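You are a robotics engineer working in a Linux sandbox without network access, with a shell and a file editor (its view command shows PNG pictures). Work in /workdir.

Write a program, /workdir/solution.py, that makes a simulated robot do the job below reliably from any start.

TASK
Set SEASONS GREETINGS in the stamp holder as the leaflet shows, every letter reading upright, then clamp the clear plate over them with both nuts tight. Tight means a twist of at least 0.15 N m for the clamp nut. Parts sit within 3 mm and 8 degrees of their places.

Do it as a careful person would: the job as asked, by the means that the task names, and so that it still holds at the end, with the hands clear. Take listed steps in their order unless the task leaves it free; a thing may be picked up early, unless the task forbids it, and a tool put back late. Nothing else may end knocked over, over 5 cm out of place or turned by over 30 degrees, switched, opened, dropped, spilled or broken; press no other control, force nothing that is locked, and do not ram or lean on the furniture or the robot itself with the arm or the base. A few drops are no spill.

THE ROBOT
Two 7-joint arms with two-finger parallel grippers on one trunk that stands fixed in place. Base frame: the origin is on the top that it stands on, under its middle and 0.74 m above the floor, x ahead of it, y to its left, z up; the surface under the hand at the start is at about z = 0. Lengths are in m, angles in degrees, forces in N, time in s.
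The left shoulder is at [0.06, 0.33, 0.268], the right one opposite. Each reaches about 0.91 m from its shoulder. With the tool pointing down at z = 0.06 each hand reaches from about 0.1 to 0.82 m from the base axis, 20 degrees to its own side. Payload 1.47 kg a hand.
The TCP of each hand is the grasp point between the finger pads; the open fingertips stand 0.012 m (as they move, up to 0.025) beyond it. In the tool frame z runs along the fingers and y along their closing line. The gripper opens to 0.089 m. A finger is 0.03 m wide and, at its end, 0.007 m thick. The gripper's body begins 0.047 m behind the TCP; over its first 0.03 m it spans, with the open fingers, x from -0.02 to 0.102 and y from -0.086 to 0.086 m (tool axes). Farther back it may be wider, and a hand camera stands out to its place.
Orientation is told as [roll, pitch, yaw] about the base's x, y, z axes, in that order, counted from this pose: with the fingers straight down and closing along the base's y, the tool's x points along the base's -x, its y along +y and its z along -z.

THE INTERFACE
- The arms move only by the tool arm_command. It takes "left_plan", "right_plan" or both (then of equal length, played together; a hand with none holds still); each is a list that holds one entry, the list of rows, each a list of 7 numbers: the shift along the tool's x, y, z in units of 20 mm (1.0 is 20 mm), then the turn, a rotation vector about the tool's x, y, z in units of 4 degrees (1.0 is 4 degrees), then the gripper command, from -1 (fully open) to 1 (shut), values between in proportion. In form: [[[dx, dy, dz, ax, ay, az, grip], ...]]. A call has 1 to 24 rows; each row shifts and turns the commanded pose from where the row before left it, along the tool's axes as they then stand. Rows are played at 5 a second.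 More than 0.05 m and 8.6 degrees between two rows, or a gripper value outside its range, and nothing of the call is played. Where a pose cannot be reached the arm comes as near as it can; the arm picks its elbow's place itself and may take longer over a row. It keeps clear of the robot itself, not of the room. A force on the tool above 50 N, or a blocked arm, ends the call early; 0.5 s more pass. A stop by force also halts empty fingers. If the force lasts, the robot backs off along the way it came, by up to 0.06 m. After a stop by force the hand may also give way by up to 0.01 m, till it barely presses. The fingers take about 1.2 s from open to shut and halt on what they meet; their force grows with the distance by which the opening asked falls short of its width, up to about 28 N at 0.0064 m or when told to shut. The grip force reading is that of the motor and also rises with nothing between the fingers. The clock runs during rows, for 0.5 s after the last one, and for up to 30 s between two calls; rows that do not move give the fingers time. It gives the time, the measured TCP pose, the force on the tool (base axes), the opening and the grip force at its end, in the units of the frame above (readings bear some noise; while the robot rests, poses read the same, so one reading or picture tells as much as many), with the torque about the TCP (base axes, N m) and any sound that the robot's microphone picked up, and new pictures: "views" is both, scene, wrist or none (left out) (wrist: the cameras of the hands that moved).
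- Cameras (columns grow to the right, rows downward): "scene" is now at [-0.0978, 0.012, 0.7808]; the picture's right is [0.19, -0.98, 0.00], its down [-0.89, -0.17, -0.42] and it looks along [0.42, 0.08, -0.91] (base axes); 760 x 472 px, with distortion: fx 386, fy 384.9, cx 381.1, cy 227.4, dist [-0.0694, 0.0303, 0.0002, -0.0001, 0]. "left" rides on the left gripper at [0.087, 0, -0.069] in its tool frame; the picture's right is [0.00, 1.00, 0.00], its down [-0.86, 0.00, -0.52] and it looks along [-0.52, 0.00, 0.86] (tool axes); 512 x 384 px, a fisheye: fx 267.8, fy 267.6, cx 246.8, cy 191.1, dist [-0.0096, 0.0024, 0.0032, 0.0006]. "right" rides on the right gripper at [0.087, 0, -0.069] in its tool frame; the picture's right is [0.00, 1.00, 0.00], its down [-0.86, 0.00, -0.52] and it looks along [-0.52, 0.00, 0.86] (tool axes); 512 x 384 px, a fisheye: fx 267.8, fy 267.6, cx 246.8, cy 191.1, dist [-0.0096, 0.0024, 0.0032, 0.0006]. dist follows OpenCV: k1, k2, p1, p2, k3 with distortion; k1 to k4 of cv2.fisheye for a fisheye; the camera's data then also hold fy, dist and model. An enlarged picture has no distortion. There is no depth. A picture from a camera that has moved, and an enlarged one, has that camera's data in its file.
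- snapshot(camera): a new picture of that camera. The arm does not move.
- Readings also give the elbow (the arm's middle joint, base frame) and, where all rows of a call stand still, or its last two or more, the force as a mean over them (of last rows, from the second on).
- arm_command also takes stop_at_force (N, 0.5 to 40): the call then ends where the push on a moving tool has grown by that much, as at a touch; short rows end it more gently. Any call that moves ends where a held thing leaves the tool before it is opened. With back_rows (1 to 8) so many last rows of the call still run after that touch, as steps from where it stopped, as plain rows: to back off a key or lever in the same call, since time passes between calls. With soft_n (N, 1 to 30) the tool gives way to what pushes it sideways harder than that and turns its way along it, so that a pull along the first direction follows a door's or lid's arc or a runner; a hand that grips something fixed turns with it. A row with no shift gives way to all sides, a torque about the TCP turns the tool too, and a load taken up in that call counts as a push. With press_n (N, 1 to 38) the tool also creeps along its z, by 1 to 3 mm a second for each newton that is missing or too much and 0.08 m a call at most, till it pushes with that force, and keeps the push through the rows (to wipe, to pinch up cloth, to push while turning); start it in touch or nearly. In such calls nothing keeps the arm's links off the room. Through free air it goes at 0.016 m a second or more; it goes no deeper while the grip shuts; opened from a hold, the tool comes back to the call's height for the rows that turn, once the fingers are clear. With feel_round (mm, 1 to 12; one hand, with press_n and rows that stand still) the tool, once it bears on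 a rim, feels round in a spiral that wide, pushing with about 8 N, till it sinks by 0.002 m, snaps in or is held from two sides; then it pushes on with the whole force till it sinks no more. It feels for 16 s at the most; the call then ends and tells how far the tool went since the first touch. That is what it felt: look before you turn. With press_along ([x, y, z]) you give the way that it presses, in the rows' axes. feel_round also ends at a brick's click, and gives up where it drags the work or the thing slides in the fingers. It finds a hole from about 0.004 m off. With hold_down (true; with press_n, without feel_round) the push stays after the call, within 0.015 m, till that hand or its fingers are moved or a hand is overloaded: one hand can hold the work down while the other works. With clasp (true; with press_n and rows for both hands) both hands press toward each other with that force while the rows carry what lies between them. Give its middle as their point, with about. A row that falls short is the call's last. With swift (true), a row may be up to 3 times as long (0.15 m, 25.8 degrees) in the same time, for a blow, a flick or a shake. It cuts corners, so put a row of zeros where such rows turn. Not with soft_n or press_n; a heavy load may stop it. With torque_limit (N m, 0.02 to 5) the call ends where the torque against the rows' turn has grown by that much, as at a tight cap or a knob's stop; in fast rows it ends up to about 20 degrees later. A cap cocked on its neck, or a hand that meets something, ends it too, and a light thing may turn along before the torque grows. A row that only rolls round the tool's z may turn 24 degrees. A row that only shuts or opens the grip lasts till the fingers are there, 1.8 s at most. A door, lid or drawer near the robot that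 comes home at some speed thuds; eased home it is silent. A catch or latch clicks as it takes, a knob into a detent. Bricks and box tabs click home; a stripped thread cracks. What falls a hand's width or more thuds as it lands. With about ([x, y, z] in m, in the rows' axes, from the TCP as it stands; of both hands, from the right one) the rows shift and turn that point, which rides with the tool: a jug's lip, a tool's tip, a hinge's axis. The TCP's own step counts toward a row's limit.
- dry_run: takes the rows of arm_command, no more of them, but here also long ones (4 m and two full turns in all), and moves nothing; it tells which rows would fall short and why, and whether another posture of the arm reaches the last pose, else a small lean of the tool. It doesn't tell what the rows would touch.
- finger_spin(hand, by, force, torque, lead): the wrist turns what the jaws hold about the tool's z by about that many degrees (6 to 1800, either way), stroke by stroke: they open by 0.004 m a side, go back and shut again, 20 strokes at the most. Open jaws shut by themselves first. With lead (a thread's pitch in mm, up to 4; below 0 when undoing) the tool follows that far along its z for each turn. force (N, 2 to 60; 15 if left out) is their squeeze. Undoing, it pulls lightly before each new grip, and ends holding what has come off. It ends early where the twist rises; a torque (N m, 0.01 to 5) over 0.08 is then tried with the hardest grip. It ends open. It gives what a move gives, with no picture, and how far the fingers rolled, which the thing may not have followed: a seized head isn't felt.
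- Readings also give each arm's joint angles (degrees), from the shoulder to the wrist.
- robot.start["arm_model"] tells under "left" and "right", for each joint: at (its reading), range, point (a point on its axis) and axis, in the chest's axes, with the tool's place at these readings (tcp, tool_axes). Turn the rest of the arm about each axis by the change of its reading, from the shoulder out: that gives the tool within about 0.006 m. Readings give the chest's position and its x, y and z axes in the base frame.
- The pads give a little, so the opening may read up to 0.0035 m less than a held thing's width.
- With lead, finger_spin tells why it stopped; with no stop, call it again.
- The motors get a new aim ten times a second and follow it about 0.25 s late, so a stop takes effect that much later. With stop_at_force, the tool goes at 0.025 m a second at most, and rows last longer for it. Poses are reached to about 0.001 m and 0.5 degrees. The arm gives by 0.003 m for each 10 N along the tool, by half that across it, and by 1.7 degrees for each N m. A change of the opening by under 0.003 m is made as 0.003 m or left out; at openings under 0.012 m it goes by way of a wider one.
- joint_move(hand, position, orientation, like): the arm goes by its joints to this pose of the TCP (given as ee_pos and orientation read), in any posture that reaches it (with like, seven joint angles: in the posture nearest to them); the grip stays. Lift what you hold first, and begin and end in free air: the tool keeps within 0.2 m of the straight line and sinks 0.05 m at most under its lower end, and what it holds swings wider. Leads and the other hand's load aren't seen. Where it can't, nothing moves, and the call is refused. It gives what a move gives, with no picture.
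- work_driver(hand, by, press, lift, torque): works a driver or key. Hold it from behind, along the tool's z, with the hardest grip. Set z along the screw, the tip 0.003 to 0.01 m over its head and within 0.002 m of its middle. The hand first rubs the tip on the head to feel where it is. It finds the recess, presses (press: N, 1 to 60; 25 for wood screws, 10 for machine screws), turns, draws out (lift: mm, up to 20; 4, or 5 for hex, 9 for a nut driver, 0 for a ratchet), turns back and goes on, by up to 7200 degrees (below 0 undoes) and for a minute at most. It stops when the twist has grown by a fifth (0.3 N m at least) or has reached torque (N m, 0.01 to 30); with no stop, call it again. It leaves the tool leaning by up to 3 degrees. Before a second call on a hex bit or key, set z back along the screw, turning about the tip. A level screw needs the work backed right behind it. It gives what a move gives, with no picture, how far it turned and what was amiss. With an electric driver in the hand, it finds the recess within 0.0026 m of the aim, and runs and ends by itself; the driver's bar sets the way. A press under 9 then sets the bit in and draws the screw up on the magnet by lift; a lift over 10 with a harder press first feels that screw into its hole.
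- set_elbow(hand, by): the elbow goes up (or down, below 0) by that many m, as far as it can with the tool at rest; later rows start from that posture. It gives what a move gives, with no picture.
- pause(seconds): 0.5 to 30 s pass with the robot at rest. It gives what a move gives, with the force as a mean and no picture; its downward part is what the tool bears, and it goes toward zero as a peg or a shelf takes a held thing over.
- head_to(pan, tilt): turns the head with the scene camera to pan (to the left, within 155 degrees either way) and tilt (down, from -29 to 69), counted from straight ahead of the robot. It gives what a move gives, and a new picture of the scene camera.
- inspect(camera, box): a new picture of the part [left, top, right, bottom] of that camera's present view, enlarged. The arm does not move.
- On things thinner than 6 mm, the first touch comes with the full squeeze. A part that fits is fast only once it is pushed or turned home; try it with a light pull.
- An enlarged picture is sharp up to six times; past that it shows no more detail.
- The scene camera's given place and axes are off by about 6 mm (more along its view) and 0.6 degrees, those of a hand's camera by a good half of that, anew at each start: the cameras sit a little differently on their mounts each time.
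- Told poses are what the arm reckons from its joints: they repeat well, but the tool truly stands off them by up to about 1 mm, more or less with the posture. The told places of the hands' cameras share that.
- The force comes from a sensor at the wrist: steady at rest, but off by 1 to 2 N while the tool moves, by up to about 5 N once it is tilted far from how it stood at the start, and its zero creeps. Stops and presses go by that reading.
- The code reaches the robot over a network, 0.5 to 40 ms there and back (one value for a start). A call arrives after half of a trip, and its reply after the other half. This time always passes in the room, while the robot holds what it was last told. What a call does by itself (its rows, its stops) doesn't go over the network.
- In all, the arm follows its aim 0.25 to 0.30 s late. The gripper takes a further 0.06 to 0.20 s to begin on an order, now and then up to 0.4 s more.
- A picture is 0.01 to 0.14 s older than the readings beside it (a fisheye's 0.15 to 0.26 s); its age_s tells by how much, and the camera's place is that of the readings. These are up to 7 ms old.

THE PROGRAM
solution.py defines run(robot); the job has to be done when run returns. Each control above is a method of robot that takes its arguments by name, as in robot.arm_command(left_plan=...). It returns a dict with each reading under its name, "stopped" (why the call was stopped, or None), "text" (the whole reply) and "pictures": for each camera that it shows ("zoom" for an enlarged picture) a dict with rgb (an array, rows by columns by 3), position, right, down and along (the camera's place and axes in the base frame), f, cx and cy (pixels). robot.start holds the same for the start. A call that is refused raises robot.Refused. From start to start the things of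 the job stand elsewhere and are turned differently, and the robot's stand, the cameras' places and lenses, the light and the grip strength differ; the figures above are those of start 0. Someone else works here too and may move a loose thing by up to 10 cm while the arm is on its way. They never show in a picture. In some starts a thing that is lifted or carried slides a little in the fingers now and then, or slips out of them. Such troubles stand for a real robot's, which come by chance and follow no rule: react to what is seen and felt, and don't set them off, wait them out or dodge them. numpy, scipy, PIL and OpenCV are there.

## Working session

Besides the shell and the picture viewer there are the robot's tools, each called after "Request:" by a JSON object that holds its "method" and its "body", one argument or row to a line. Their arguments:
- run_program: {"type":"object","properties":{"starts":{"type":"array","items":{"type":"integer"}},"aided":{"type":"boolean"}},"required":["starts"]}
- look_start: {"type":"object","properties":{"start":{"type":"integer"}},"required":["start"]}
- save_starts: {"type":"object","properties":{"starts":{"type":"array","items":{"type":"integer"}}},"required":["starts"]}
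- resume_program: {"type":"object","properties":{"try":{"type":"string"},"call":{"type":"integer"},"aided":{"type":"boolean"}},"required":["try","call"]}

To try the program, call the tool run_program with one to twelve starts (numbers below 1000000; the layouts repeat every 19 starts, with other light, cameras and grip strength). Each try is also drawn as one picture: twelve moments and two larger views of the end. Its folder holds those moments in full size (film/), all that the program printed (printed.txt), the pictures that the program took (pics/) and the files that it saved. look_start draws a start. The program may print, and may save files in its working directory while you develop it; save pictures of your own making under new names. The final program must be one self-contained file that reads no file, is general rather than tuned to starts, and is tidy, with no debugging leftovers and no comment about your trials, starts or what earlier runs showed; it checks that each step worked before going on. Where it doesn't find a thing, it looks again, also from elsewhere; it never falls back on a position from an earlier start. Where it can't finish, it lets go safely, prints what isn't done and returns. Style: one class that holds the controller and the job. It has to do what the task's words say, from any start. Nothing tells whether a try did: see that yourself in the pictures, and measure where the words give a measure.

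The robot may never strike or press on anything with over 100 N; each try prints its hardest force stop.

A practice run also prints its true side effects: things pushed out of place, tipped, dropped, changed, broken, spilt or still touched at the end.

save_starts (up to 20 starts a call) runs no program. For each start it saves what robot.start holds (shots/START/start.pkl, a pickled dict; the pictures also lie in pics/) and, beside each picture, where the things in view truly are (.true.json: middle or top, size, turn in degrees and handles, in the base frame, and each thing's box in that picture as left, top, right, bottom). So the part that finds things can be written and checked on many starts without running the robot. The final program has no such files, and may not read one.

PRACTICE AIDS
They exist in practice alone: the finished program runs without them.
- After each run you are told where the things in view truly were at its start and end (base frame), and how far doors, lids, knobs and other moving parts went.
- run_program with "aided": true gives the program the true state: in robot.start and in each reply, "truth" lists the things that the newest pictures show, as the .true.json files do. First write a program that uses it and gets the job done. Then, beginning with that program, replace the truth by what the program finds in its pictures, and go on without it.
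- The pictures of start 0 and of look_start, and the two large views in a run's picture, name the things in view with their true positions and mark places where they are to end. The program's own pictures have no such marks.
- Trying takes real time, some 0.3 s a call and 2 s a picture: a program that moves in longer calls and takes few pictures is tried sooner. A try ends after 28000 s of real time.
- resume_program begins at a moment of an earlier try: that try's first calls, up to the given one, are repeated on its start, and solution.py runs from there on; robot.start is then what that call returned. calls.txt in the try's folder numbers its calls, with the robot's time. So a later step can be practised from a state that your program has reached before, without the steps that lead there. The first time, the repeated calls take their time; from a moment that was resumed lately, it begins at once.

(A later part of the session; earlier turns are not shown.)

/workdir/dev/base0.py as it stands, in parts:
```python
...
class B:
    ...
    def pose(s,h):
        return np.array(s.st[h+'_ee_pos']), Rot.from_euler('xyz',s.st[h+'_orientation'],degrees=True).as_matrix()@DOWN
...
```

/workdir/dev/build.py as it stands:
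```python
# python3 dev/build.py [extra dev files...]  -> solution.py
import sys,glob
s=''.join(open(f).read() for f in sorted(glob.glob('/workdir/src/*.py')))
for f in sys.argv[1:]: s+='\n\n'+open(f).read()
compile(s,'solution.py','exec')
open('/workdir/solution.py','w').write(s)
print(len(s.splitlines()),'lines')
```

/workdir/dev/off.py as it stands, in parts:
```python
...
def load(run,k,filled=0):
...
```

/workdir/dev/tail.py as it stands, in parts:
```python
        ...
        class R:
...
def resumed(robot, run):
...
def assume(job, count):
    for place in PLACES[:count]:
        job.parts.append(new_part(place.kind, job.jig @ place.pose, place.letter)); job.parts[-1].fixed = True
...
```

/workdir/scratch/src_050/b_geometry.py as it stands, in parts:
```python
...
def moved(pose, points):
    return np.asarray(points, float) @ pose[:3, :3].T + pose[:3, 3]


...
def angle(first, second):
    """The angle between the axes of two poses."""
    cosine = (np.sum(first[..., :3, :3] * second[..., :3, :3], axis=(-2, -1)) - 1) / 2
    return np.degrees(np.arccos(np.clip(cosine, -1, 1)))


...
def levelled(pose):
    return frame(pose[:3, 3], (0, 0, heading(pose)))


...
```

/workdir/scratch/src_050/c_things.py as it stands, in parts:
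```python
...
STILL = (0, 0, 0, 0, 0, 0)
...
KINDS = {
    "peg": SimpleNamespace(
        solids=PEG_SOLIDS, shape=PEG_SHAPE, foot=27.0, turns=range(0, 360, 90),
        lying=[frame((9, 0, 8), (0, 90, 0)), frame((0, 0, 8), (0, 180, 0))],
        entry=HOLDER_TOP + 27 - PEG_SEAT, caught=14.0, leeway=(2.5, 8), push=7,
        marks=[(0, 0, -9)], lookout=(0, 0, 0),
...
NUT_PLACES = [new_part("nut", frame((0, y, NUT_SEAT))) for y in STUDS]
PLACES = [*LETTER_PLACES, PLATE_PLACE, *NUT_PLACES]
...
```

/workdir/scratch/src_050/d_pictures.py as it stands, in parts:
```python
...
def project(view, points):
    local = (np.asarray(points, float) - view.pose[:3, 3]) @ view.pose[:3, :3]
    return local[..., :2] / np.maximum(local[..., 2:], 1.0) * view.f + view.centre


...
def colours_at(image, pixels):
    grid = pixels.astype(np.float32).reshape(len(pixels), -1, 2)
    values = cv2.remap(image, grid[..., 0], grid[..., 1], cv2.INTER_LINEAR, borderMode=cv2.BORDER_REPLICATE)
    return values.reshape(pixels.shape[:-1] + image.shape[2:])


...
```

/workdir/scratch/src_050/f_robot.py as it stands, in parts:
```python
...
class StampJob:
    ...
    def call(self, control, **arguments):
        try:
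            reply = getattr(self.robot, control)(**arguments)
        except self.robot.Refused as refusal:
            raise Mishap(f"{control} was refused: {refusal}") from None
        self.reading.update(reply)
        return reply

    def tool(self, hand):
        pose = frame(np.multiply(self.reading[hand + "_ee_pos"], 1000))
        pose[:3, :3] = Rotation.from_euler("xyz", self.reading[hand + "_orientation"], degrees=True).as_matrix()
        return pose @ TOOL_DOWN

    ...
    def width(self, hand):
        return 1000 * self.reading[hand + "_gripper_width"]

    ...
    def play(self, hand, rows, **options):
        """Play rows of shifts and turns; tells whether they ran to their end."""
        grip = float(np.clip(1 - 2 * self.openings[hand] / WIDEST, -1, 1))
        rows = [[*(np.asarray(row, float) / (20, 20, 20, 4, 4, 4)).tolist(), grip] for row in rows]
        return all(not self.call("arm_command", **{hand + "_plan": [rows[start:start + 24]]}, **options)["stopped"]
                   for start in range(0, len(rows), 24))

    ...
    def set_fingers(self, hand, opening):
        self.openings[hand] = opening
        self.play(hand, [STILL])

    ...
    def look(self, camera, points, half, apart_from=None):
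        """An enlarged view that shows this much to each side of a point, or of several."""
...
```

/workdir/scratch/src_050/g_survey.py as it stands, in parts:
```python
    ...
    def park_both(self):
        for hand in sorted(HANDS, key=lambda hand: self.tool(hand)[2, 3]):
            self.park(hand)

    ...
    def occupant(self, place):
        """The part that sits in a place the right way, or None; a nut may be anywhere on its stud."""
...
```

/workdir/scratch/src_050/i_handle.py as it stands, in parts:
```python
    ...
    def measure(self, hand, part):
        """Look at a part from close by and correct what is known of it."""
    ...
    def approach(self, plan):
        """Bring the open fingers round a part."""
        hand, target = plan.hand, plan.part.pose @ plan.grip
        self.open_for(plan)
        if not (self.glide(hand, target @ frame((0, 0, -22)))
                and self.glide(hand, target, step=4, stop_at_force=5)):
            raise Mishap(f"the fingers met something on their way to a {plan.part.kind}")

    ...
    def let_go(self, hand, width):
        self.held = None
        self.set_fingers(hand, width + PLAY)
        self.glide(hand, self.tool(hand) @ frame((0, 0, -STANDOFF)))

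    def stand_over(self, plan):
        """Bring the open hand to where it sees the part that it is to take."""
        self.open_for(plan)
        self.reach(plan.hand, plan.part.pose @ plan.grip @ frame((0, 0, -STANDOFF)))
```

View /workdir/scratch/a.png

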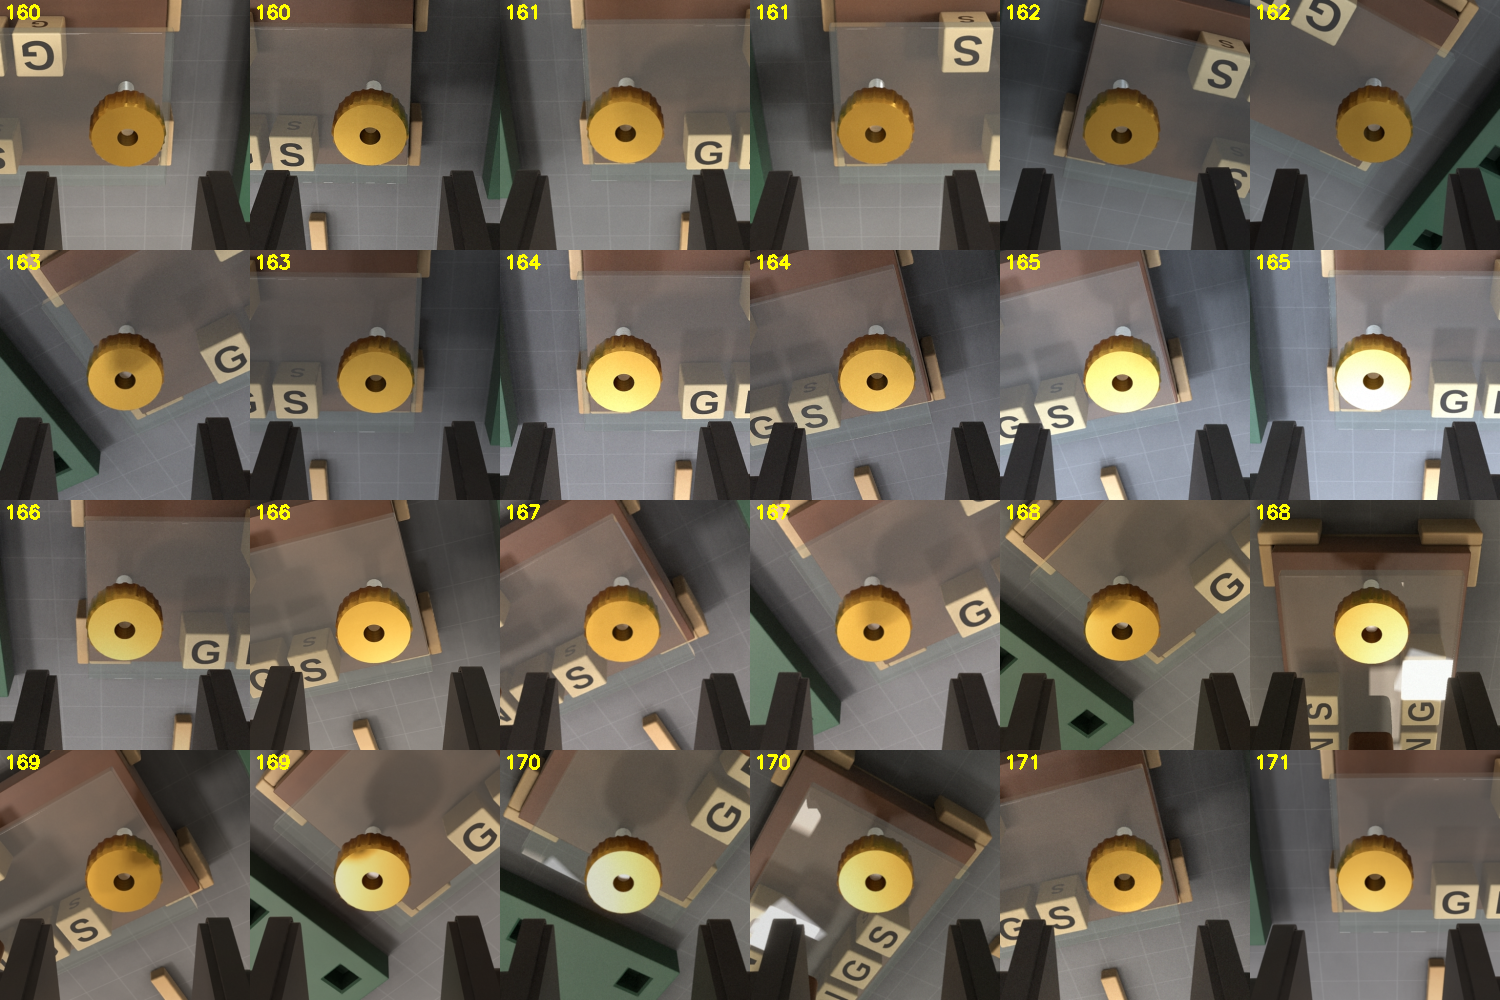

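```bash
cd /workdir && for d in runs/049_*; do echo "== $d"; grep -E "stopped arm_command|spin |measure nut" $d/log.txt | tail -6 | cut -c1-210; done | head -70; grep -h "text" runs/049_start141/log.txt | tail -3 | cut -c1-600
```

```text
== runs/049_start141
 998.4  1169 c461   stopped arm_command stopped in row 6 (left hand): the torque grew by the amount asked; the commanded pose is now the measured one [[0.1, 0.2, -0.5], [0.1, 0.7, -0.1]]
1019.1  1200 c462   stopped finger_spin the twist at the wrist rose to the torque asked for [[0.0, 0.2, -0.5], [-0.1, 0.8, 0.1]]
1019.1  1200 c462 spin left 180 {'torque': 0.26} rolled 1.0 tool [388.  170.3  82.1] [-175.1   41.4   -0. ] T [-0.03, 0.0, -0.01] F [0.0, 0.2, -0.5]
1026.1  1206 c468 measure nut None [387.85 -48.74  61.03] [ -0.   -0.  -14.8] tilt 0 
1032.7  1213 c472   stopped arm_command stopped in row 3 (left hand): the torque grew by the amount asked; the commanded pose is now the measured one [[0.5, 0.2, -0.5], [0.2, 0.8, -0.1]]
1052.6  1250 c473 spin left 180 {'torque': 0.26} rolled 180.0 tool [388.  -49.6  82.5] [ -54.3 -171.1    0.3] T [-0.03, 0.04, 0.0] F [0.3, 0.2, -0.4]
== runs/049_start142
1073.7  1229 c511   stopped finger_spin the twist at the wrist rose to the torque asked for [[-0.3, 0.1, -0.5], [-0.5, -0.7, 0.1]]
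1073.7  1229 c511 spin left 180 {'torque': 0.26} rolled 0.0 tool [390.4 169.8  82.4] [179.3 -14.1  -0.2] T [-0.01, -0.04, 0.0] F [-0.3, 0.1, -0.5]
1081.2  1234 c517 measure nut None [389.31 -50.48  61.05] [-0.  -0.   0.1] tilt 0 
1087.1  1241 c521   stopped arm_command stopped in row 2 (left hand): the torque grew by the amount asked; the commanded pose is now the measured one [[-0.4, 0.5, -0.1], [-0.1, -1.1, 0.2]]
1098.8  1260 c522   stopped finger_spin the twist at the wrist rose to the torque asked for [[-0.4, 0.4, -0.4], [0.0, -1.0, -0.2]]
1098.8  1260 c522 spin left 180 {'torque': 0.26} rolled 1.0 tool [389.3 -50.3  81.9] [-176.1   36.5    0.1] T [-0.06, -0.05, -0.02] F [-0.4, 0.4, -0.4]
== runs/049_start144
1030.3  1216 c495   stopped finger_spin the twist at the wrist rose to the torque asked for [[1.6, 0.1, -1.0], [-0.6, 0.2, 0.2]]
1030.3  1216 c495 spin left 180 {'torque': 0.26} rolled 1.0 tool [339.6 120.7  82.5] [175.4 -39.4  -0.1] T [-0.03, 0.23, -0.01] F [1.6, 0.1, -1.0]
1037.8  1223 c501 measure nut None [339.96 -99.29  61.04] [   0.     0.  -119.9] tilt 0 
1044.9  1231 c505   stopped arm_command stopped in row 7 (right hand): the torque grew by the amount asked; the commanded pose is now the measured one [[1.6, -0.1, -0.8], [-0.7, 0.1, -0.2]]
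1056.9  1250 c506   stopped finger_spin the twist at the wrist rose to the torque asked for [[1.6, -0.1, -1.0], [-0.7, 0.2, -0.1]]
1056.9  1250 c506 spin right 180 {'torque': 0.26} rolled 1.0 tool [ 340.3 -100.    81.9] [174.5 -43.8  -0.2] T [-0.06, -0.11, 0.0] F [-0.7, 0.2, -0.1]
== runs/049_start146
 944.1  1064 c423   stopped finger_spin the twist at the wrist rose to the torque asked for [[-1.0, 0.6, 0.1], [0.4, 0.0, -0.2]]
 944.1  1064 c423 spin left 180 {'torque': 0.26} rolled 1.0 tool [389.3 -49.8  82.1] [-168.9   62.1   -0.2] T [-0.07, -0.15, 0.01] F [-1.0, 0.6, 0.1]
 951.6  1071 c429 measure nut None [390.18 170.12  61.07] [ -0.   -0.  -30.4] tilt 0 
 958.0  1078 c433   stopped arm_command stopped in row 2 (left hand): the torque grew by the amount asked; the commanded pose is now the measured one [[-0.7, 0.6, 0.1], [0.2, 0.1, -0.1]]
 970.5  1099 c434   stopped finger_spin the twist at the wrist rose to the torque asked for [[-0.7, 0.4, 0.0], [0.1, -0.1, 0.0]]
 970.5  1099 c434 spin left 180 {'torque': 0.26} rolled 17.0 tool [389.6 170.6  81.7] [-160.    82.4    0.1] T [-0.05, -0.11, 0.0] F [-0.7, 0.4, 0.0]
== runs/049_start147
 982.6  1118 c465   stopped finger_spin the twist at the wrist rose to the torque asked for [[0.2, -0.7, -0.7], [-0.2, 0.2, -0.1]]
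 982.6  1118 c465 spin left 180 {'torque': 0.26} rolled 1.0 tool [ 289.1 -149.9   81.7] [-170.4   57.2    0.2] T [0.12, 0.02, -0.02] F [0.2, -0.7, -0.7]
 990.5  1125 c471 measure nut None [291.52  69.92  61.04] [  0.   -0.  -60.1] tilt 0 
 996.3  1131 c475   stopped arm_command stopped in row 2 (right hand): the torque grew by the amount asked; the commanded pose is now the measured one [[0.0, -0.7, -0.8], [0.5, 0.2, 0.1]]
1007.6  1150 c476   stopped finger_spin the twist at the wrist rose to the torque asked for [[0.1, -0.7, -0.5], [-0.1, 0.2, 0.1]]
1007.6  1150 c476 spin right 180 {'torque': 0.26} rolled 1.0 tool [291.9  70.   79.5] [-180.     3.8    0. ] T [-0.03, -0.01, 0.0] F [-0.1, 0.2, 0.1]
== runs/049_start149
 918.8  1093 c423 measure nut None [390.31 169.37  61.  ] [ 0.  -0.  -0.4] tilt 0 
 925.0  1101 c427   stopped arm_command stopped in row 5 (left hand): the torque grew by the amount asked; the commanded pose is now the measured one [[0.1, -0.3, -0.1], [-0.3, 0.3, 0.1]]
 944.0  1133 c428 spin left 180 {'torque': 0.26} rolled 180.0 tool [390.9 169.5  82.4] [-179.1   16.3    0.3] T [0.09, -0.03, -0.01] F [-0.1, -0.5, 0.0]
 951.3  1139 c434 measure nut None [388.5  -51.27  61.06] [  0.   -0.  -89.5] tilt 0 
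 956.9  1145 c438   stopped arm_command stopped in row 3 (left hand): the torque grew by the amount asked; the commanded pose is now the measured one [[0.8, 0.3, 0.2], [-0.5, 0.1, 0.0]]
 966.2  1166 c439 spin left 180 {'torque': 0.26} rolled 180.0 tool [389.4 -50.9  82.1] [ 25.4 178.2   0.2] T [-0.02, -0.06, -0.01] F [-0.3, 0.3, -0.2]
== runs/049_start152
1015.6  1197 c463   stopped finger_spin the twist at the wrist rose to the torque asked for [[-0.6, 1.1, 0.8], [1.4, 0.0, -0.7]]
1015.6  1197 c463 spin left 180 {'torque': 0.26} rolled 17.0 tool [340.5 121.   81.7] [-176.4   34.8    0.4] T [-0.18, -0.08, -0.01] F [-0.6, 1.1, 0.8]
1023.2  1203 c469 measure nut None [339.36 -99.72  61.12] [  0.   -0.  -15.1] tilt 0 
1029.5  1209 c473   stopped arm_command stopped in row 2 (right hand): the torque grew by the amount asked; the commanded pose is now the measured one [[-0.7, 0.9, 0.6], [1.0, 0.1, 0.1]]
1041.7  1228 c474   stopped finger_spin the twist at the wrist rose to the torque asked for [[-0.8, 1.0, 0.4], [1.3, 0.1, -0.4]]
1041.7  1228 c474 spin right 180 {'torque': 0.26} rolled 7.0 tool [ 339.6 -100.    82.4] [174.5 -42.9   0.4] T [-0.02, 0.17, -0.03] F [1.3, 0.1, -0.4]
== runs/049_start154
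1393.3  1667 c655   stopped arm_command stopped in row 3 (left hand): the torque grew by the amount asked; the commanded pose is now the measured one [[0.7, -0.9, 0.6], [-0.3, 0.4, 0.2]]
1402.6  1682 c656 spin left 180 {'torque': 0.26} rolled 180.0 tool [389.9  70.4  82.2] [  8.2 179.7   0.5] T [0.12, 0.07, 0.03] F [0.6, -0.7, 0.1]
1411.7  1689 c662 measure nut None [ 389.3  -150.17   61.05] [   0.     0.  -179.9] tilt 0 
1417.7  1694 c666   stopped arm_command stopped in row 2 (right hand): the torque grew by the amount asked; the commanded pose is now the measured one [[1.0, -0.4, 0.0], [0.0, 1.0, 0.3]]
1442.6  1730 c667   stopped finger_spin the twist at the wrist rose to the torque asked for [[1.0, -0.5, 0.1], [-0.3, 0.4, 0.1]]
1442.6  1730 c667 spin right 180 {'torque': 0.26} rolled 86.0 tool [ 389.5 -150.1   81.5] [-119.1  134.8   -0.2] T [-0.06, -0.06, 0.01] F [-0.3, 0.4, 0.1]
== runs/049_start155
1073.1  1246 c497   stopped finger_spin the twist at the wrist rose to the torque asked for [[0.5, 0.0, 0.3], [-0.1, -0.3, 0.1]]
1073.1  1246 c497 spin left 180 {'torque': 0.26} rolled 1.0 tool [390.3 170.3  82.3] [ 137.5 -115.6    0.6] T [-0.01, 0.06, -0.01] F [0.5, 0.0, 0.3]
1078.0  1251 c502 measure nut None [389.54 -50.24  61.09] [  -0.    -0.  -105.4] tilt 0 
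1084.5  1258 c506   stopped arm_command stopped in row 4 (left hand): the torque grew by the amount asked; the commanded pose is now the measured one [[0.5, -0.1, 0.4], [-0.2, -0.3, 0.0]]
1096.3  1276 c507   stopped finger_spin the twist at the wrist rose to the torque asked for [[0.2, 0.0, 0.0], [-0.3, -0.2, -0.1]]
1096.3  1276 c507 spin left 180 {'torque': 0.26} rolled 1.0 tool [389.7 -50.3  82. ] [-103.2  147.4    0. ] T [0.0, 0.02, -0.01] F [0.2, 0.0, 0.0]
== runs/049_start156
1053.6  1228 c492   stopped finger_spin the twist at the wrist rose to the torque asked for [[-0.1, -0.2, 0.0], [0.2, 0.2, -0.2]]
1053.6  1228 c492 spin left 180 {'torque': 0.26} rolled 1.0 tool [390.6  69.8  81.9] [178.1 -25.7  -0.2] T [0.03, -0.03, -0.01] F [-0.1, -0.2, 0.0]
1061.2  1234 c498 measure nut None [ 389.68 -150.55   61.07] [  0.   -0.  -75.1] tilt 0 
1067.4  1240 c502   stopped arm_command stopped in row 2 (right hand): the torque grew by the amount asked; the commanded pose is now the measured one [[0.3, -0.2, -0.3], [0.1, -0.1, 0.0]]
1079.1  1259 c503   stopped finger_spin the twist at the wrist rose to the torque asked for [[0.4, -0.2, -0.2], [0.4, -0.2, 0.2]]
1079.1  1259 c503 spin right 180 {'torque': 0.26} rolled 1.0 tool [ 389.3 -150.1   81.8] [-177.2   30.     0.1] T [0.03, 0.06, 0.0] F [0.4, -0.2, 0.2]
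 983.8  1154 c451   text fingers rolled: 100.0 | strokes: 3 | stopped: the twist at the wrist rose to the torque asked for
1019.1  1200 c462   text fingers rolled: 1.0 | strokes: 2 | stopped: the twist at the wrist rose to the torque asked for
1052.6  1250 c473   text fingers rolled: 180.0 | strokes: 3
```

```bash
cd /workdir && cat runs/050_start170/calls.txt | awk '{printf "%s:%s:%s ", $1,$2,substr($4,1,4)}' | fold -w 220 | sed -n 1,70p | head -5; ls runs/050_start170/film
```

```text
1:3.5:join 2:5.4:join 3:9.1:join 4:10.0:join 5:11.1:head 6:11.1:insp 7:14.2:arm_ 8:15.9:join 9:16.9:arm_ 10:16.9:insp 11:18.6:join 12:19.5:arm_ 13:19.6:insp 14:24.7:join 15:25.6:arm_ 16:25.7:insp 17:27.4:join 18:28.4:arm
_ 19:28.4:insp 20:31.0:arm_ 21:34.5:join 22:38.2:join 23:39.1:arm_ 24:39.1:insp 25:41.1:join 26:42.1:arm_ 27:42.1:insp 28:47.3:join 29:48.3:arm_ 30:48.3:insp 31:51.0:join 32:52.7:arm_ 33:52.7:insp 34:55.5:join 35:55.5:in
sp 36:56.2:insp 37:57.6:insp 38:57.7:insp 39:57.7:insp 40:57.8:insp 41:57.8:insp 42:57.9:insp 43:57.9:insp 44:58.0:insp 45:58.0:insp 46:88.0:insp 47:88.1:insp 48:88.1:insp 49:88.2:insp 50:88.2:insp 51:88.3:insp 52:118.3:
insp 53:118.3:insp 54:118.4:insp 55:118.4:insp 56:118.5:insp 57:118.5:insp 58:150.5:join 59:151.4:arm_ 60:151.4:insp 61:153.2:arm_ 62:155.1:arm_ 63:156.5:arm_ 64:158.1:arm_ 65:159.2:arm_ 66:160.6:arm_ 67:162.3:join 68:16
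2.3:insp 69:162.4:insp 70:162.4:insp 71:162.5:insp 72:162.5:insp 73:162.6:insp 74:162.6:insp 75:162.7:insp 76:162.7:insp 77:192.7:insp 78:192.8:insp 79:192.8:insp 80:192.9:insp 81:192.9:insp 82:192.9:insp 83:223.0:insp 8
00_0s.png
01_25s.png
02_53s.png
03_193s.png
04_303s.png
05_399s.png
06_494s.png
07_610s.png
08_778s.png
09_1142s.png
10_1525s.png
11_1783s.png
```

View /workdir/runs/050_start170/film.png

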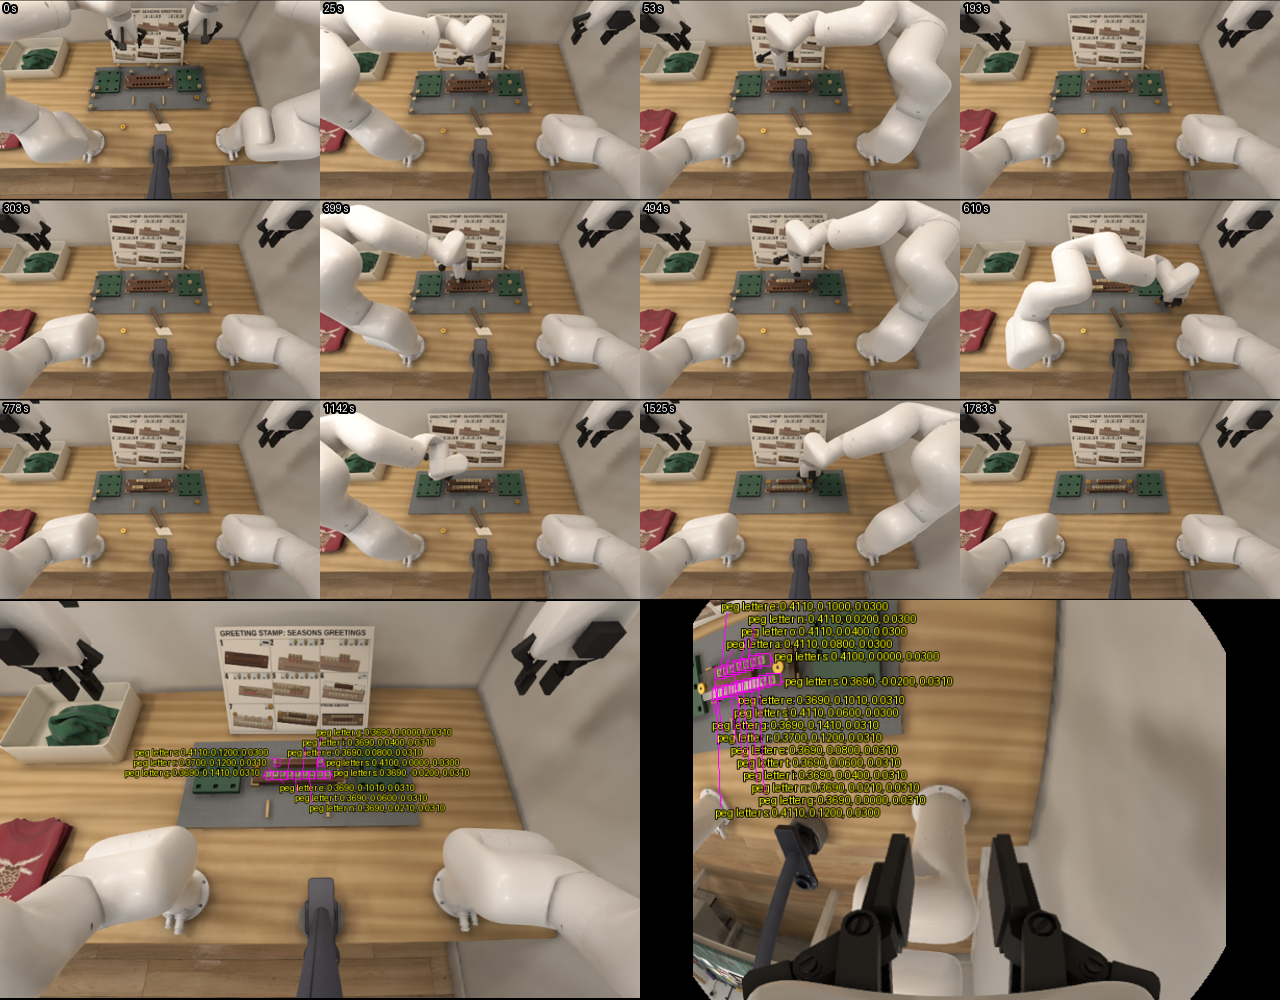

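```bash
cd /workdir && cat dev/x10.py; tail -2 runs/049_start149/calls.txt; tail -2 runs/049_start141/calls.txt; ls runs/049_start149/prepared.pkl; for s in 162 169 170 171; do echo "== $s"; python3 - <<E
L=[l.split() for l in open('/workdir/runs/050_start$s/calls.txt')]
i=0
while i<len(L):
    j=i
    while j<len(L) and L[j][3]=='inspect': j+=1
    if j-i>=6: print('survey calls',L[i][0],L[j-1][0],'t',L[i][1],'before:',' '.join(l[3][:4] for l in L[max(0,i-14):i]))
    i=max(j,i+1)
E
done; cat runs/050_start171/pics/609_zoom.json 2>/dev/null | head -c 600; ls runs/050_start171/pics | head -20
```

```text
def run(robot):
    job = resumed(robot, '039_start103')
    job.park_both()
    rng = np.random.default_rng(1); out = []
    for hand in HANDS:
        arm = job.arms[hand]; n = 0; side = 1 if hand == 'left' else -1
        while n < 75:
            pos = (rng.uniform(220, 420), side * rng.uniform(-160, 160), rng.uniform(115, 135))
            lean = rng.choice([-1, 1]) * rng.uniform(35, 65)
            tool = frame(pos, (0, 0, rng.uniform(0, 360))) @ frame(turn=(0, lean, 0)) @ TOOL_DOWN
            if not np.isfinite(job.arm_merit(hand, tool[None], tool[None], np.vstack([job.furniture(), boxes((0, 700, -600, 600, 0, 60))]))[0]): continue
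            q = solve(arm, tool[None])[0][0]
            if not path_is_free(arm, [job.joints(hand), q], job.carried(hand), np.vstack([job.furniture(), boxes((0, 700, -600, 600, 0, 60))]), 14): continue
            n += 1
            ok = job.swing(hand, tool, q)
            out.append((hand, tool, q, ok, job.joints(hand)))
            log('TRY', hand, ok, np.round(tool[:3, 3]), np.round(tool[:3, 2], 2), round(lean), np.round(q), np.round(job.joints(hand) - q) if ok else '')
            if ok: job.park(hand)
    _pickle.dump(out, open('tries.pkl', 'wb'))
441 969.0 s arm_command
442 972.2 s joint_move
475 1055.3 s arm_command
476 1058.8 s joint_move
runs/049_start149/prepared.pkl
== 162
survey calls 39 61 t 65.1 before: arm_ insp join arm_ insp join arm_ insp join arm_ insp join join join
survey calls 370 411 t 684.5 before: arm_ arm_ arm_ join arm_ insp arm_ arm_ fing fing arm_ arm_ insp join
== 169
survey calls 35 51 t 56.4 before: join join arm_ insp join arm_ insp join arm_ insp join arm_ insp join
survey calls 331 345 t 530.4 before: arm_ insp join join join arm_ insp arm_ arm_ arm_ arm_ arm_ arm_ join
== 170
survey calls 35 57 t 55.5 before: join join arm_ insp join arm_ insp join arm_ insp join arm_ insp join
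survey calls 68 88 t 162.3 before: insp insp insp insp join arm_ insp arm_ arm_ arm_ arm_ arm_ arm_ join
survey calls 402 422 t 747.4 before: arm_ arm_ arm_ arm_ join arm_ insp arm_ arm_ arm_ arm_ insp arm_ join
survey calls 461 481 t 900.3 before: insp arm_ arm_ arm_ arm_ insp join join arm_ insp arm_ arm_ arm_ join
== 171
survey calls 33 43 t 50.0 before: join join arm_ insp join arm_ insp join arm_ insp join arm_ insp join
survey calls 265 273 t 391.2 before: arm_ arm_ insp join arm_ insp arm_ arm_ arm_ arm_ join arm_ arm_ join
000_left.json
000_left.png
000_right.json
000_right.png
000_scene.json
000_scene.png
004_scene.json
004_scene.png
005_zoom.json
005_zoom.png
010_zoom.json
010_zoom.png
013_zoom.json
013_zoom.png
017_zoom.json
017_zoom.png
020_zoom.json
020_zoom.png
027_zoom.json
027_zoom.png
```

```bash
cd /workdir && cat > dev/x12.py <<'E'
def run(robot):
    import glob
    job = resumed(robot, '049_start149')
    assume(job, len(PLACES))
    for place in NUT_PLACES:
        nut = job.occupant(place)
        plan = job.plan(nut, [nut.pose], KINDS["nut"].fine_grips)
        job.stand_over(plan); nut.fixed = False; job.measure(plan.hand, nut); nut.pose, nut.fixed = levelled(nut.pose), True
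        job.approach(plan); job.set_fingers(plan.hand, 0)
        job.call('pause', seconds=1.0)
        t0, p0 = job.reading[plan.hand + '_torque'][2], job.tool(plan.hand)
        out = []
        for k in range(8):
            job.play(plan.hand, [(0, 0, 0, 0, 0, 0.25)] * 2 + [STILL] * 3)
            t = job.reading[plan.hand + '_torque'][2] - t0
            out.append('%.1fdeg:%.2f' % (angle(p0, job.tool(plan.hand)), t))
            if abs(t) > 0.24: break
        print('nut z %.2f' % nut.pose[2, 3], ' '.join(out))
        job.let_go(plan.hand, plan.width)
    job.park_both()
E
python3 dev/build.py dev/tail.py dev/x12.py
```

```text
2013 lines
```

Request:
{"method": "resume_program", "body": {
  "try": "049_start149",
  "call": 442
}}

```text
start 149: the program ran to its end; ended at 1026 s after 37 calls; force stops 0; side effects: none; picture: runs/051_start149/film.png
truly, at the start (base frame, m): peg letter s middle [0.468, 0.198, 0.028], turned 38.0 degrees; peg letter e middle [0.303, 0.346, 0.028], turned -120.0 degrees; peg letter a middle [0.497, -0.246, 0.028], turned -39.0 degrees; peg letter s middle [0.501, 0.16, 0.028], turned -55.0 degrees; peg letter o middle [0.5, -0.174, 0.028], turned -170.0 degrees; peg letter n middle [0.455, -0.165, 0.032], turned -90.0 degrees; peg letter s middle [0.33, 0.008, 0.028], turned 117.0 degrees; peg letter g middle [0.486, 0.329, 0.028], turned 136.0 degrees; peg letter r middle [0.468, 0.0, 0.028], turned 49.0 degrees; peg letter e middle [0.353, -0.256, 0.028], turned 35.0 degrees; peg letter e middle [0.249, 0.345, 0.028], turned -46.0 degrees; peg letter t middle [0.452, 0.373, 0.028], turned -27.0 degrees; peg letter i middle [0.337, -0.088, 0.028], turned -156.0 degrees; peg letter n middle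 [0.304, 0.293, 0.028], turned -78.0 degrees; peg letter g middle [0.306, -0.207, 0.028], turned 56.0 degrees; peg letter s middle [0.489, -0.071, 0.028], turned -68.0 degrees
truly, at the end (base frame, m): peg letter s middle [0.411, 0.119, 0.03], turned -90.0 degrees; peg letter e middle [0.411, 0.099, 0.031], turned -90.0 degrees; peg letter a middle [0.411, 0.08, 0.031], turned -90.0 degrees; peg letter s middle [0.369, -0.02, 0.03], turned -90.0 degrees; peg letter o middle [0.411, 0.04, 0.031], turned -91.0 degrees; peg letter n middle [0.41, 0.019, 0.031], turned -90.0 degrees; peg letter s middle [0.411, 0.059, 0.031], turned -90.0 degrees; peg letter g middle [0.369, 0.0, 0.03], turned -90.0 degrees; peg letter r middle [0.37, 0.119, 0.03], turned -90.0 degrees; peg letter e middle [0.369, 0.08, 0.03], turned -90.0 degrees; peg letter e middle [0.369, 0.1, 0.03], turned -90.0 degrees; peg letter t middle [0.369, 0.06, 0.03], turned -90.0 degrees; peg letter i middle [0.369, 0.039, 0.03], turned -90.0 degrees; peg letter n middle [0.369, 0.019, 0.03], turned -90.0 degrees; peg letter g middle [0.37, 0.14, 0.03], turned -90.0 degrees; peg letter s middle [0.411, 0.0, 0.031], turned -90.0 degrees
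nut z 61.00 0.5deg:0.05 1.0deg:0.08 1.5deg:0.02 2.0deg:0.03 2.6deg:-0.03 3.1deg:-0.02 3.7deg:0.06 3.7deg:0.01
nut z 61.02 0.3deg:0.12 0.6deg:0.11 1.2deg:0.11 1.8deg:0.10 2.2deg:0.13 2.5deg:0.11 3.0deg:0.13 3.7deg:0.11
```

```bash
cd /workdir && cp scratch/solution_050.py solution.py
```

```text
(no output)
```

```bash
cd /workdir; grep -l -E "torque_limit|finger_spin|spin\(" dev/x*.py; cat runs/051_start149/log.txt | cut -c1-220
```

```text
   0.0     0 c0 begin 01:11:02
 975.2   991 c1   travel left [390. 170. 127.] [ 26. -11.   0. 146.  -0.  44.  26.]
 976.1   991 c2   glide left err [ 0. -0.  0.] [ 0.   0.1 -0. ] z 127.5 F [-0.1, 0.5, 0.2] w 34.4 
 976.1   992 c3     locate v3 sup 0.91 [390.44 169.62  61.23] [ 0.  -0.7 -0. ]
 976.1   992 c3     locate v3 sup 0.59 [390.42 169.63  61.2 ] [179.9  -0.    1.1]
 976.1   993 c3     locate v3 sup 0.94 [390.64 169.6   61.49] [ -2.    0.3 177.9]
 976.1   993 c3     fit v3 sup 0.89 [390.26 169.63  61.  ] [ 0.  -0.  -0.3]
 976.1   993 c3 measure nut None [390.26 169.63  61.  ] [ 0.  -0.  -0.3] tilt 0 
 977.8   994 c4   glide left err [-0.4 -0.  -0.2] [-0.4 -0.3  0.3] z 104.3 F [0.1, 0.6, 0.1] w 34.4 
 979.7   995 c5   glide left err [ 0.  -0.2 -0.6] [ 0.1 -0.3 -0.2] z 81.9 F [-0.3, -0.1, -0.1] w 34.4 
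 997.1  1029 c17   glide left err [-0.3 -0.   0. ] [-0.  0.  0.] z 126.9 F [0.2, -0.1, -0.1] w 34.4 
1000.1  1031 c19   travel left [390. -50. 128.] [ 48.  13.   2. 118.  -1.  49.  34.]
1001.8  1032 c20   glide left err [-0.1 -0.2  0.1] [-0.3  0.1 -0. ] z 127.6 F [0.2, 0.1, -0.4] w 34.4 
1001.8  1033 c21     locate v21 sup 0.88 [390.06 -50.67  61.63] [-0.2 -0.9 -0. ]
1001.8  1033 c21     locate v21 sup 0.60 [390.08 -50.68  61.67] [179.8  -0.    1.6]
1001.8  1033 c21     locate v21 sup 0.91 [390.28 -50.72  61.94] [-0.2 -1.5  5.6]
1001.8  1033 c21     fit v21 sup 0.83 [389.63 -50.56  61.02] [-0. -0. -0.]
1001.8  1033 c21 measure nut None [389.63 -50.56  61.02] [-0. -0. -0.] tilt 0 
1003.5  1034 c22   glide left err [-0.1 -0.  -0. ] [0.2 0.  0. ] z 104.5 F [-0.1, 0.2, 0.0] w 34.4 
1005.5  1035 c23   glide left err [0.2 0.4 0.5] [-0.3 -0.5  0. ] z 83.0 F [0.1, 0.1, -0.2] w 34.4 
1024.2  1074 c35   glide left err [0.1 0.3 0.1] [-0.  -0.1 -0. ] z 126.9 F [0.1, 0.2, -0.5] w 34.4 
1026.3  1075 c36   travel left [300. 380. 440.] [-11. -39.  -0. 115.  -0. 104. -11.]
```

```bash
cd /workdir && cat > dev/x12.py <<'E'
def knurl(job, hand, nut):
    v = job.look(hand, moved(nut.pose, (0, 0, 3)), 17, nut)
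    a = np.radians(np.arange(0, 360, 0.5))
    pts = np.array([[(r * math.cos(t), r * math.sin(t), z) for t in a] for r, z in ((12.0, 5), (12.2, 5), (12.2, 3), (12.2, 1), (12.2, -1))]) + nut.pose[:3, 3]
    return colours_at(v.image, project(v, pts))
def run(robot):
    job = resumed(robot, '049_start149')
    assume(job, len(PLACES)); R = []
    for place in NUT_PLACES:
        nut = job.occupant(place)
        plan = job.plan(nut, [nut.pose], KINDS["nut"].fine_grips); h = plan.hand
        job.stand_over(plan); nut.fixed = False; job.measure(h, nut); nut.pose, nut.fixed = levelled(nut.pose), True
        job.stand_over(plan); R.append(('start', knurl(job, h, nut)))
        T = lambda: job.reading[h + '_torque'][2]
        for name, rows, opt in (('4deg/8rows', [(0, 0, 0, 0, 0, 0.5)] * 8, {}), ('4deg/2rows', [(0, 0, 0, 0, 0, 2)] * 2, {}), ('6deg/2rows', [(0, 0, 0, 0, 0, 3)] * 2, {}),
                                ('lim.15', [(0, 0, 0, 0, 0, 1)] * 12, {'torque_limit': 0.15}), ('lim.2', [(0, 0, 0, 0, 0, 3)] * 8, {'torque_limit': 0.2})):
            job.approach(plan); job.set_fingers(h, 0)
            base = []
            for _ in range(2): job.call('pause', seconds=1.0); base.append(T())
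            p0 = job.tool(h); w = job.width(h)
            ok = job.play(h, rows, **opt); ts = [T()]
            for _ in range(3): job.call('pause', seconds=1.0); ts.append(T())
            print(len(R), name, 'ran' if ok else 'STOP', 'w %.1f' % w, 'Fg', job.reading[h + '_finger_force'], 'rolled %.1f' % angle(p0, job.tool(h)), 'base', base, 'T', ts)
            job.let_go(h, plan.width); job.stand_over(plan); R.append((name, knurl(job, h, nut)))
    _pickle.dump(R, open('knurl.pkl', 'wb'))
E
python3 dev/build.py dev/tail.py dev/x12.py
```

```text
2018 lines
```

Request:
{"method": "resume_program", "body": {
  "try": "049_start149",
  "call": 442
}}

```text
start 149: the program ran to its end; ended at 1158 s after 144 calls; force stops 0; side effects: none; picture: runs/052_start149/film.png
truly, at the start (base frame, m): peg letter s middle [0.468, 0.198, 0.028], turned 38.0 degrees; peg letter e middle [0.303, 0.346, 0.028], turned -120.0 degrees; peg letter a middle [0.497, -0.246, 0.028], turned -39.0 degrees; peg letter s middle [0.501, 0.16, 0.028], turned -55.0 degrees; peg letter o middle [0.5, -0.174, 0.028], turned -170.0 degrees; peg letter n middle [0.455, -0.165, 0.032], turned -90.0 degrees; peg letter s middle [0.33, 0.008, 0.028], turned 117.0 degrees; peg letter g middle [0.486, 0.329, 0.028], turned 136.0 degrees; peg letter r middle [0.468, 0.0, 0.028], turned 49.0 degrees; peg letter e middle [0.353, -0.256, 0.028], turned 35.0 degrees; peg letter e middle [0.249, 0.345, 0.028], turned -46.0 degrees; peg letter t middle [0.452, 0.373, 0.028], turned -27.0 degrees; peg letter i middle [0.337, -0.088, 0.028], turned -156.0 degrees; peg letter n middle [0.304, 0.293, 0.028], turned -78.0 degrees; peg letter g middle [0.306, -0.207, 0.028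], turned 56.0 degrees; peg letter s middle [0.489, -0.071, 0.028], turned -68.0 degrees
truly, at the end (base frame, m): peg letter s middle [0.411, 0.12, 0.03], turned -90.0 degrees; peg letter e middle [0.411, 0.1, 0.031], turned -90.0 degrees; peg letter a middle [0.411, 0.08, 0.031], turned -90.0 degrees; peg letter s middle [0.369, -0.02, 0.03], turned -90.0 degrees; peg letter n middle [0.41, 0.02, 0.031], turned -90.0 degrees; peg letter s middle [0.411, 0.06, 0.031], turned -90.0 degrees; peg letter g middle [0.369, 0.0, 0.03], turned -90.0 degrees; peg letter r middle [0.37, 0.12, 0.03], turned -90.0 degrees; peg letter e middle [0.369, 0.08, 0.03], turned -90.0 degrees; peg letter e middle [0.369, 0.1, 0.03], turned -90.0 degrees; peg letter t middle [0.369, 0.06, 0.03], turned -90.0 degrees; peg letter i middle [0.369, 0.04, 0.03], turned -90.0 degrees; peg letter n middle [0.369, 0.02, 0.03], turned -90.0 degrees; peg letter g middle [0.37, 0.14, 0.03], turned -90.0 degrees; peg letter s middle [0.411, 0.0, 0.031], turned -90.0 degrees; clear pressure plate middle [0.39, 0.06, 0.061], turned -91.0 degrees
1 4deg/8rows ran w 24.8 Fg 22.0 rolled 3.7 base [0.02, -0.03] T [-0.02, 0.01, -0.09, -0.01]
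2 4deg/2rows ran w 24.8 Fg 22.0 rolled 4.2 base [0.03, 0.02] T [-0.01, -0.05, -0.04, -0.02]
3 6deg/2rows ran w 24.8 Fg 21.7 rolled 5.7 base [-0.04, -0.01] T [0.09, 0.07, 0.01, -0.03]
4 lim.15 STOP w 24.8 Fg 21.8 rolled 7.4 base [-0.02, 0.02] T [-0.07, -0.11, 0.02, -0.07]
5 lim.2 STOP w 24.8 Fg 22.1 rolled 8.0 base [0.01, -0.04] T [-0.09, -0.03, -0.09, -0.03]
7 4deg/8rows ran w 24.8 Fg 22.4 rolled 4.0 base [-0.01, -0.01] T [0.08, 0.06, 0.05, 0.05]
8 4deg/2rows ran w 24.8 Fg 21.6 rolled 3.9 base [0.0, -0.01] T [0.08, 0.07, 0.06, 0.05]
9 6deg/2rows ran w 24.8 Fg 21.8 rolled 6.1 base [0.0, 0.0] T [0.07, 0.04, 0.04, 0.03]
10 lim.15 ran w 24.8 Fg 21.8 rolled 11.8 base [-0.01, -0.01] T [0.01, -0.01, -0.02, -0.01]
11 lim.2 STOP w 24.8 Fg 22.1 rolled 16.4 base [-0.02, -0.02] T [-0.07, -0.04, -0.03, -0.01]
```

```bash
cd /workdir && cp scratch/solution_050.py solution.py
```

```text
(no output)
```

```bash
cd /workdir && python3 - <<'E'
import pickle,numpy as np,cv2,glob
R=pickle.load(open('runs/052_start149/knurl.pkl','rb'))
rows=[]
for n,k in R:
    im=cv2.resize(k[:,:,::-1].astype(np.uint8),(1440,50),interpolation=cv2.INTER_NEAREST); im=np.ascontiguousarray(im)
    cv2.putText(im,n,(4,18),0,0.6,(255,255,255),2); rows+= [im,np.zeros((4,1440,3),np.uint8)]
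fs=sorted(glob.glob('runs/052_start149/pics/*_zoom.png'))
print(len(fs))
ims=[cv2.resize(cv2.imread(f),(240,240),interpolation=cv2.INTER_AREA) for f in fs[1:7]+fs[8:14]]
cv2.imwrite('scratch/a.png',np.vstack(rows+[np.hstack(ims[:6]),np.hstack(ims[6:])]))
E
```

```text
14
```

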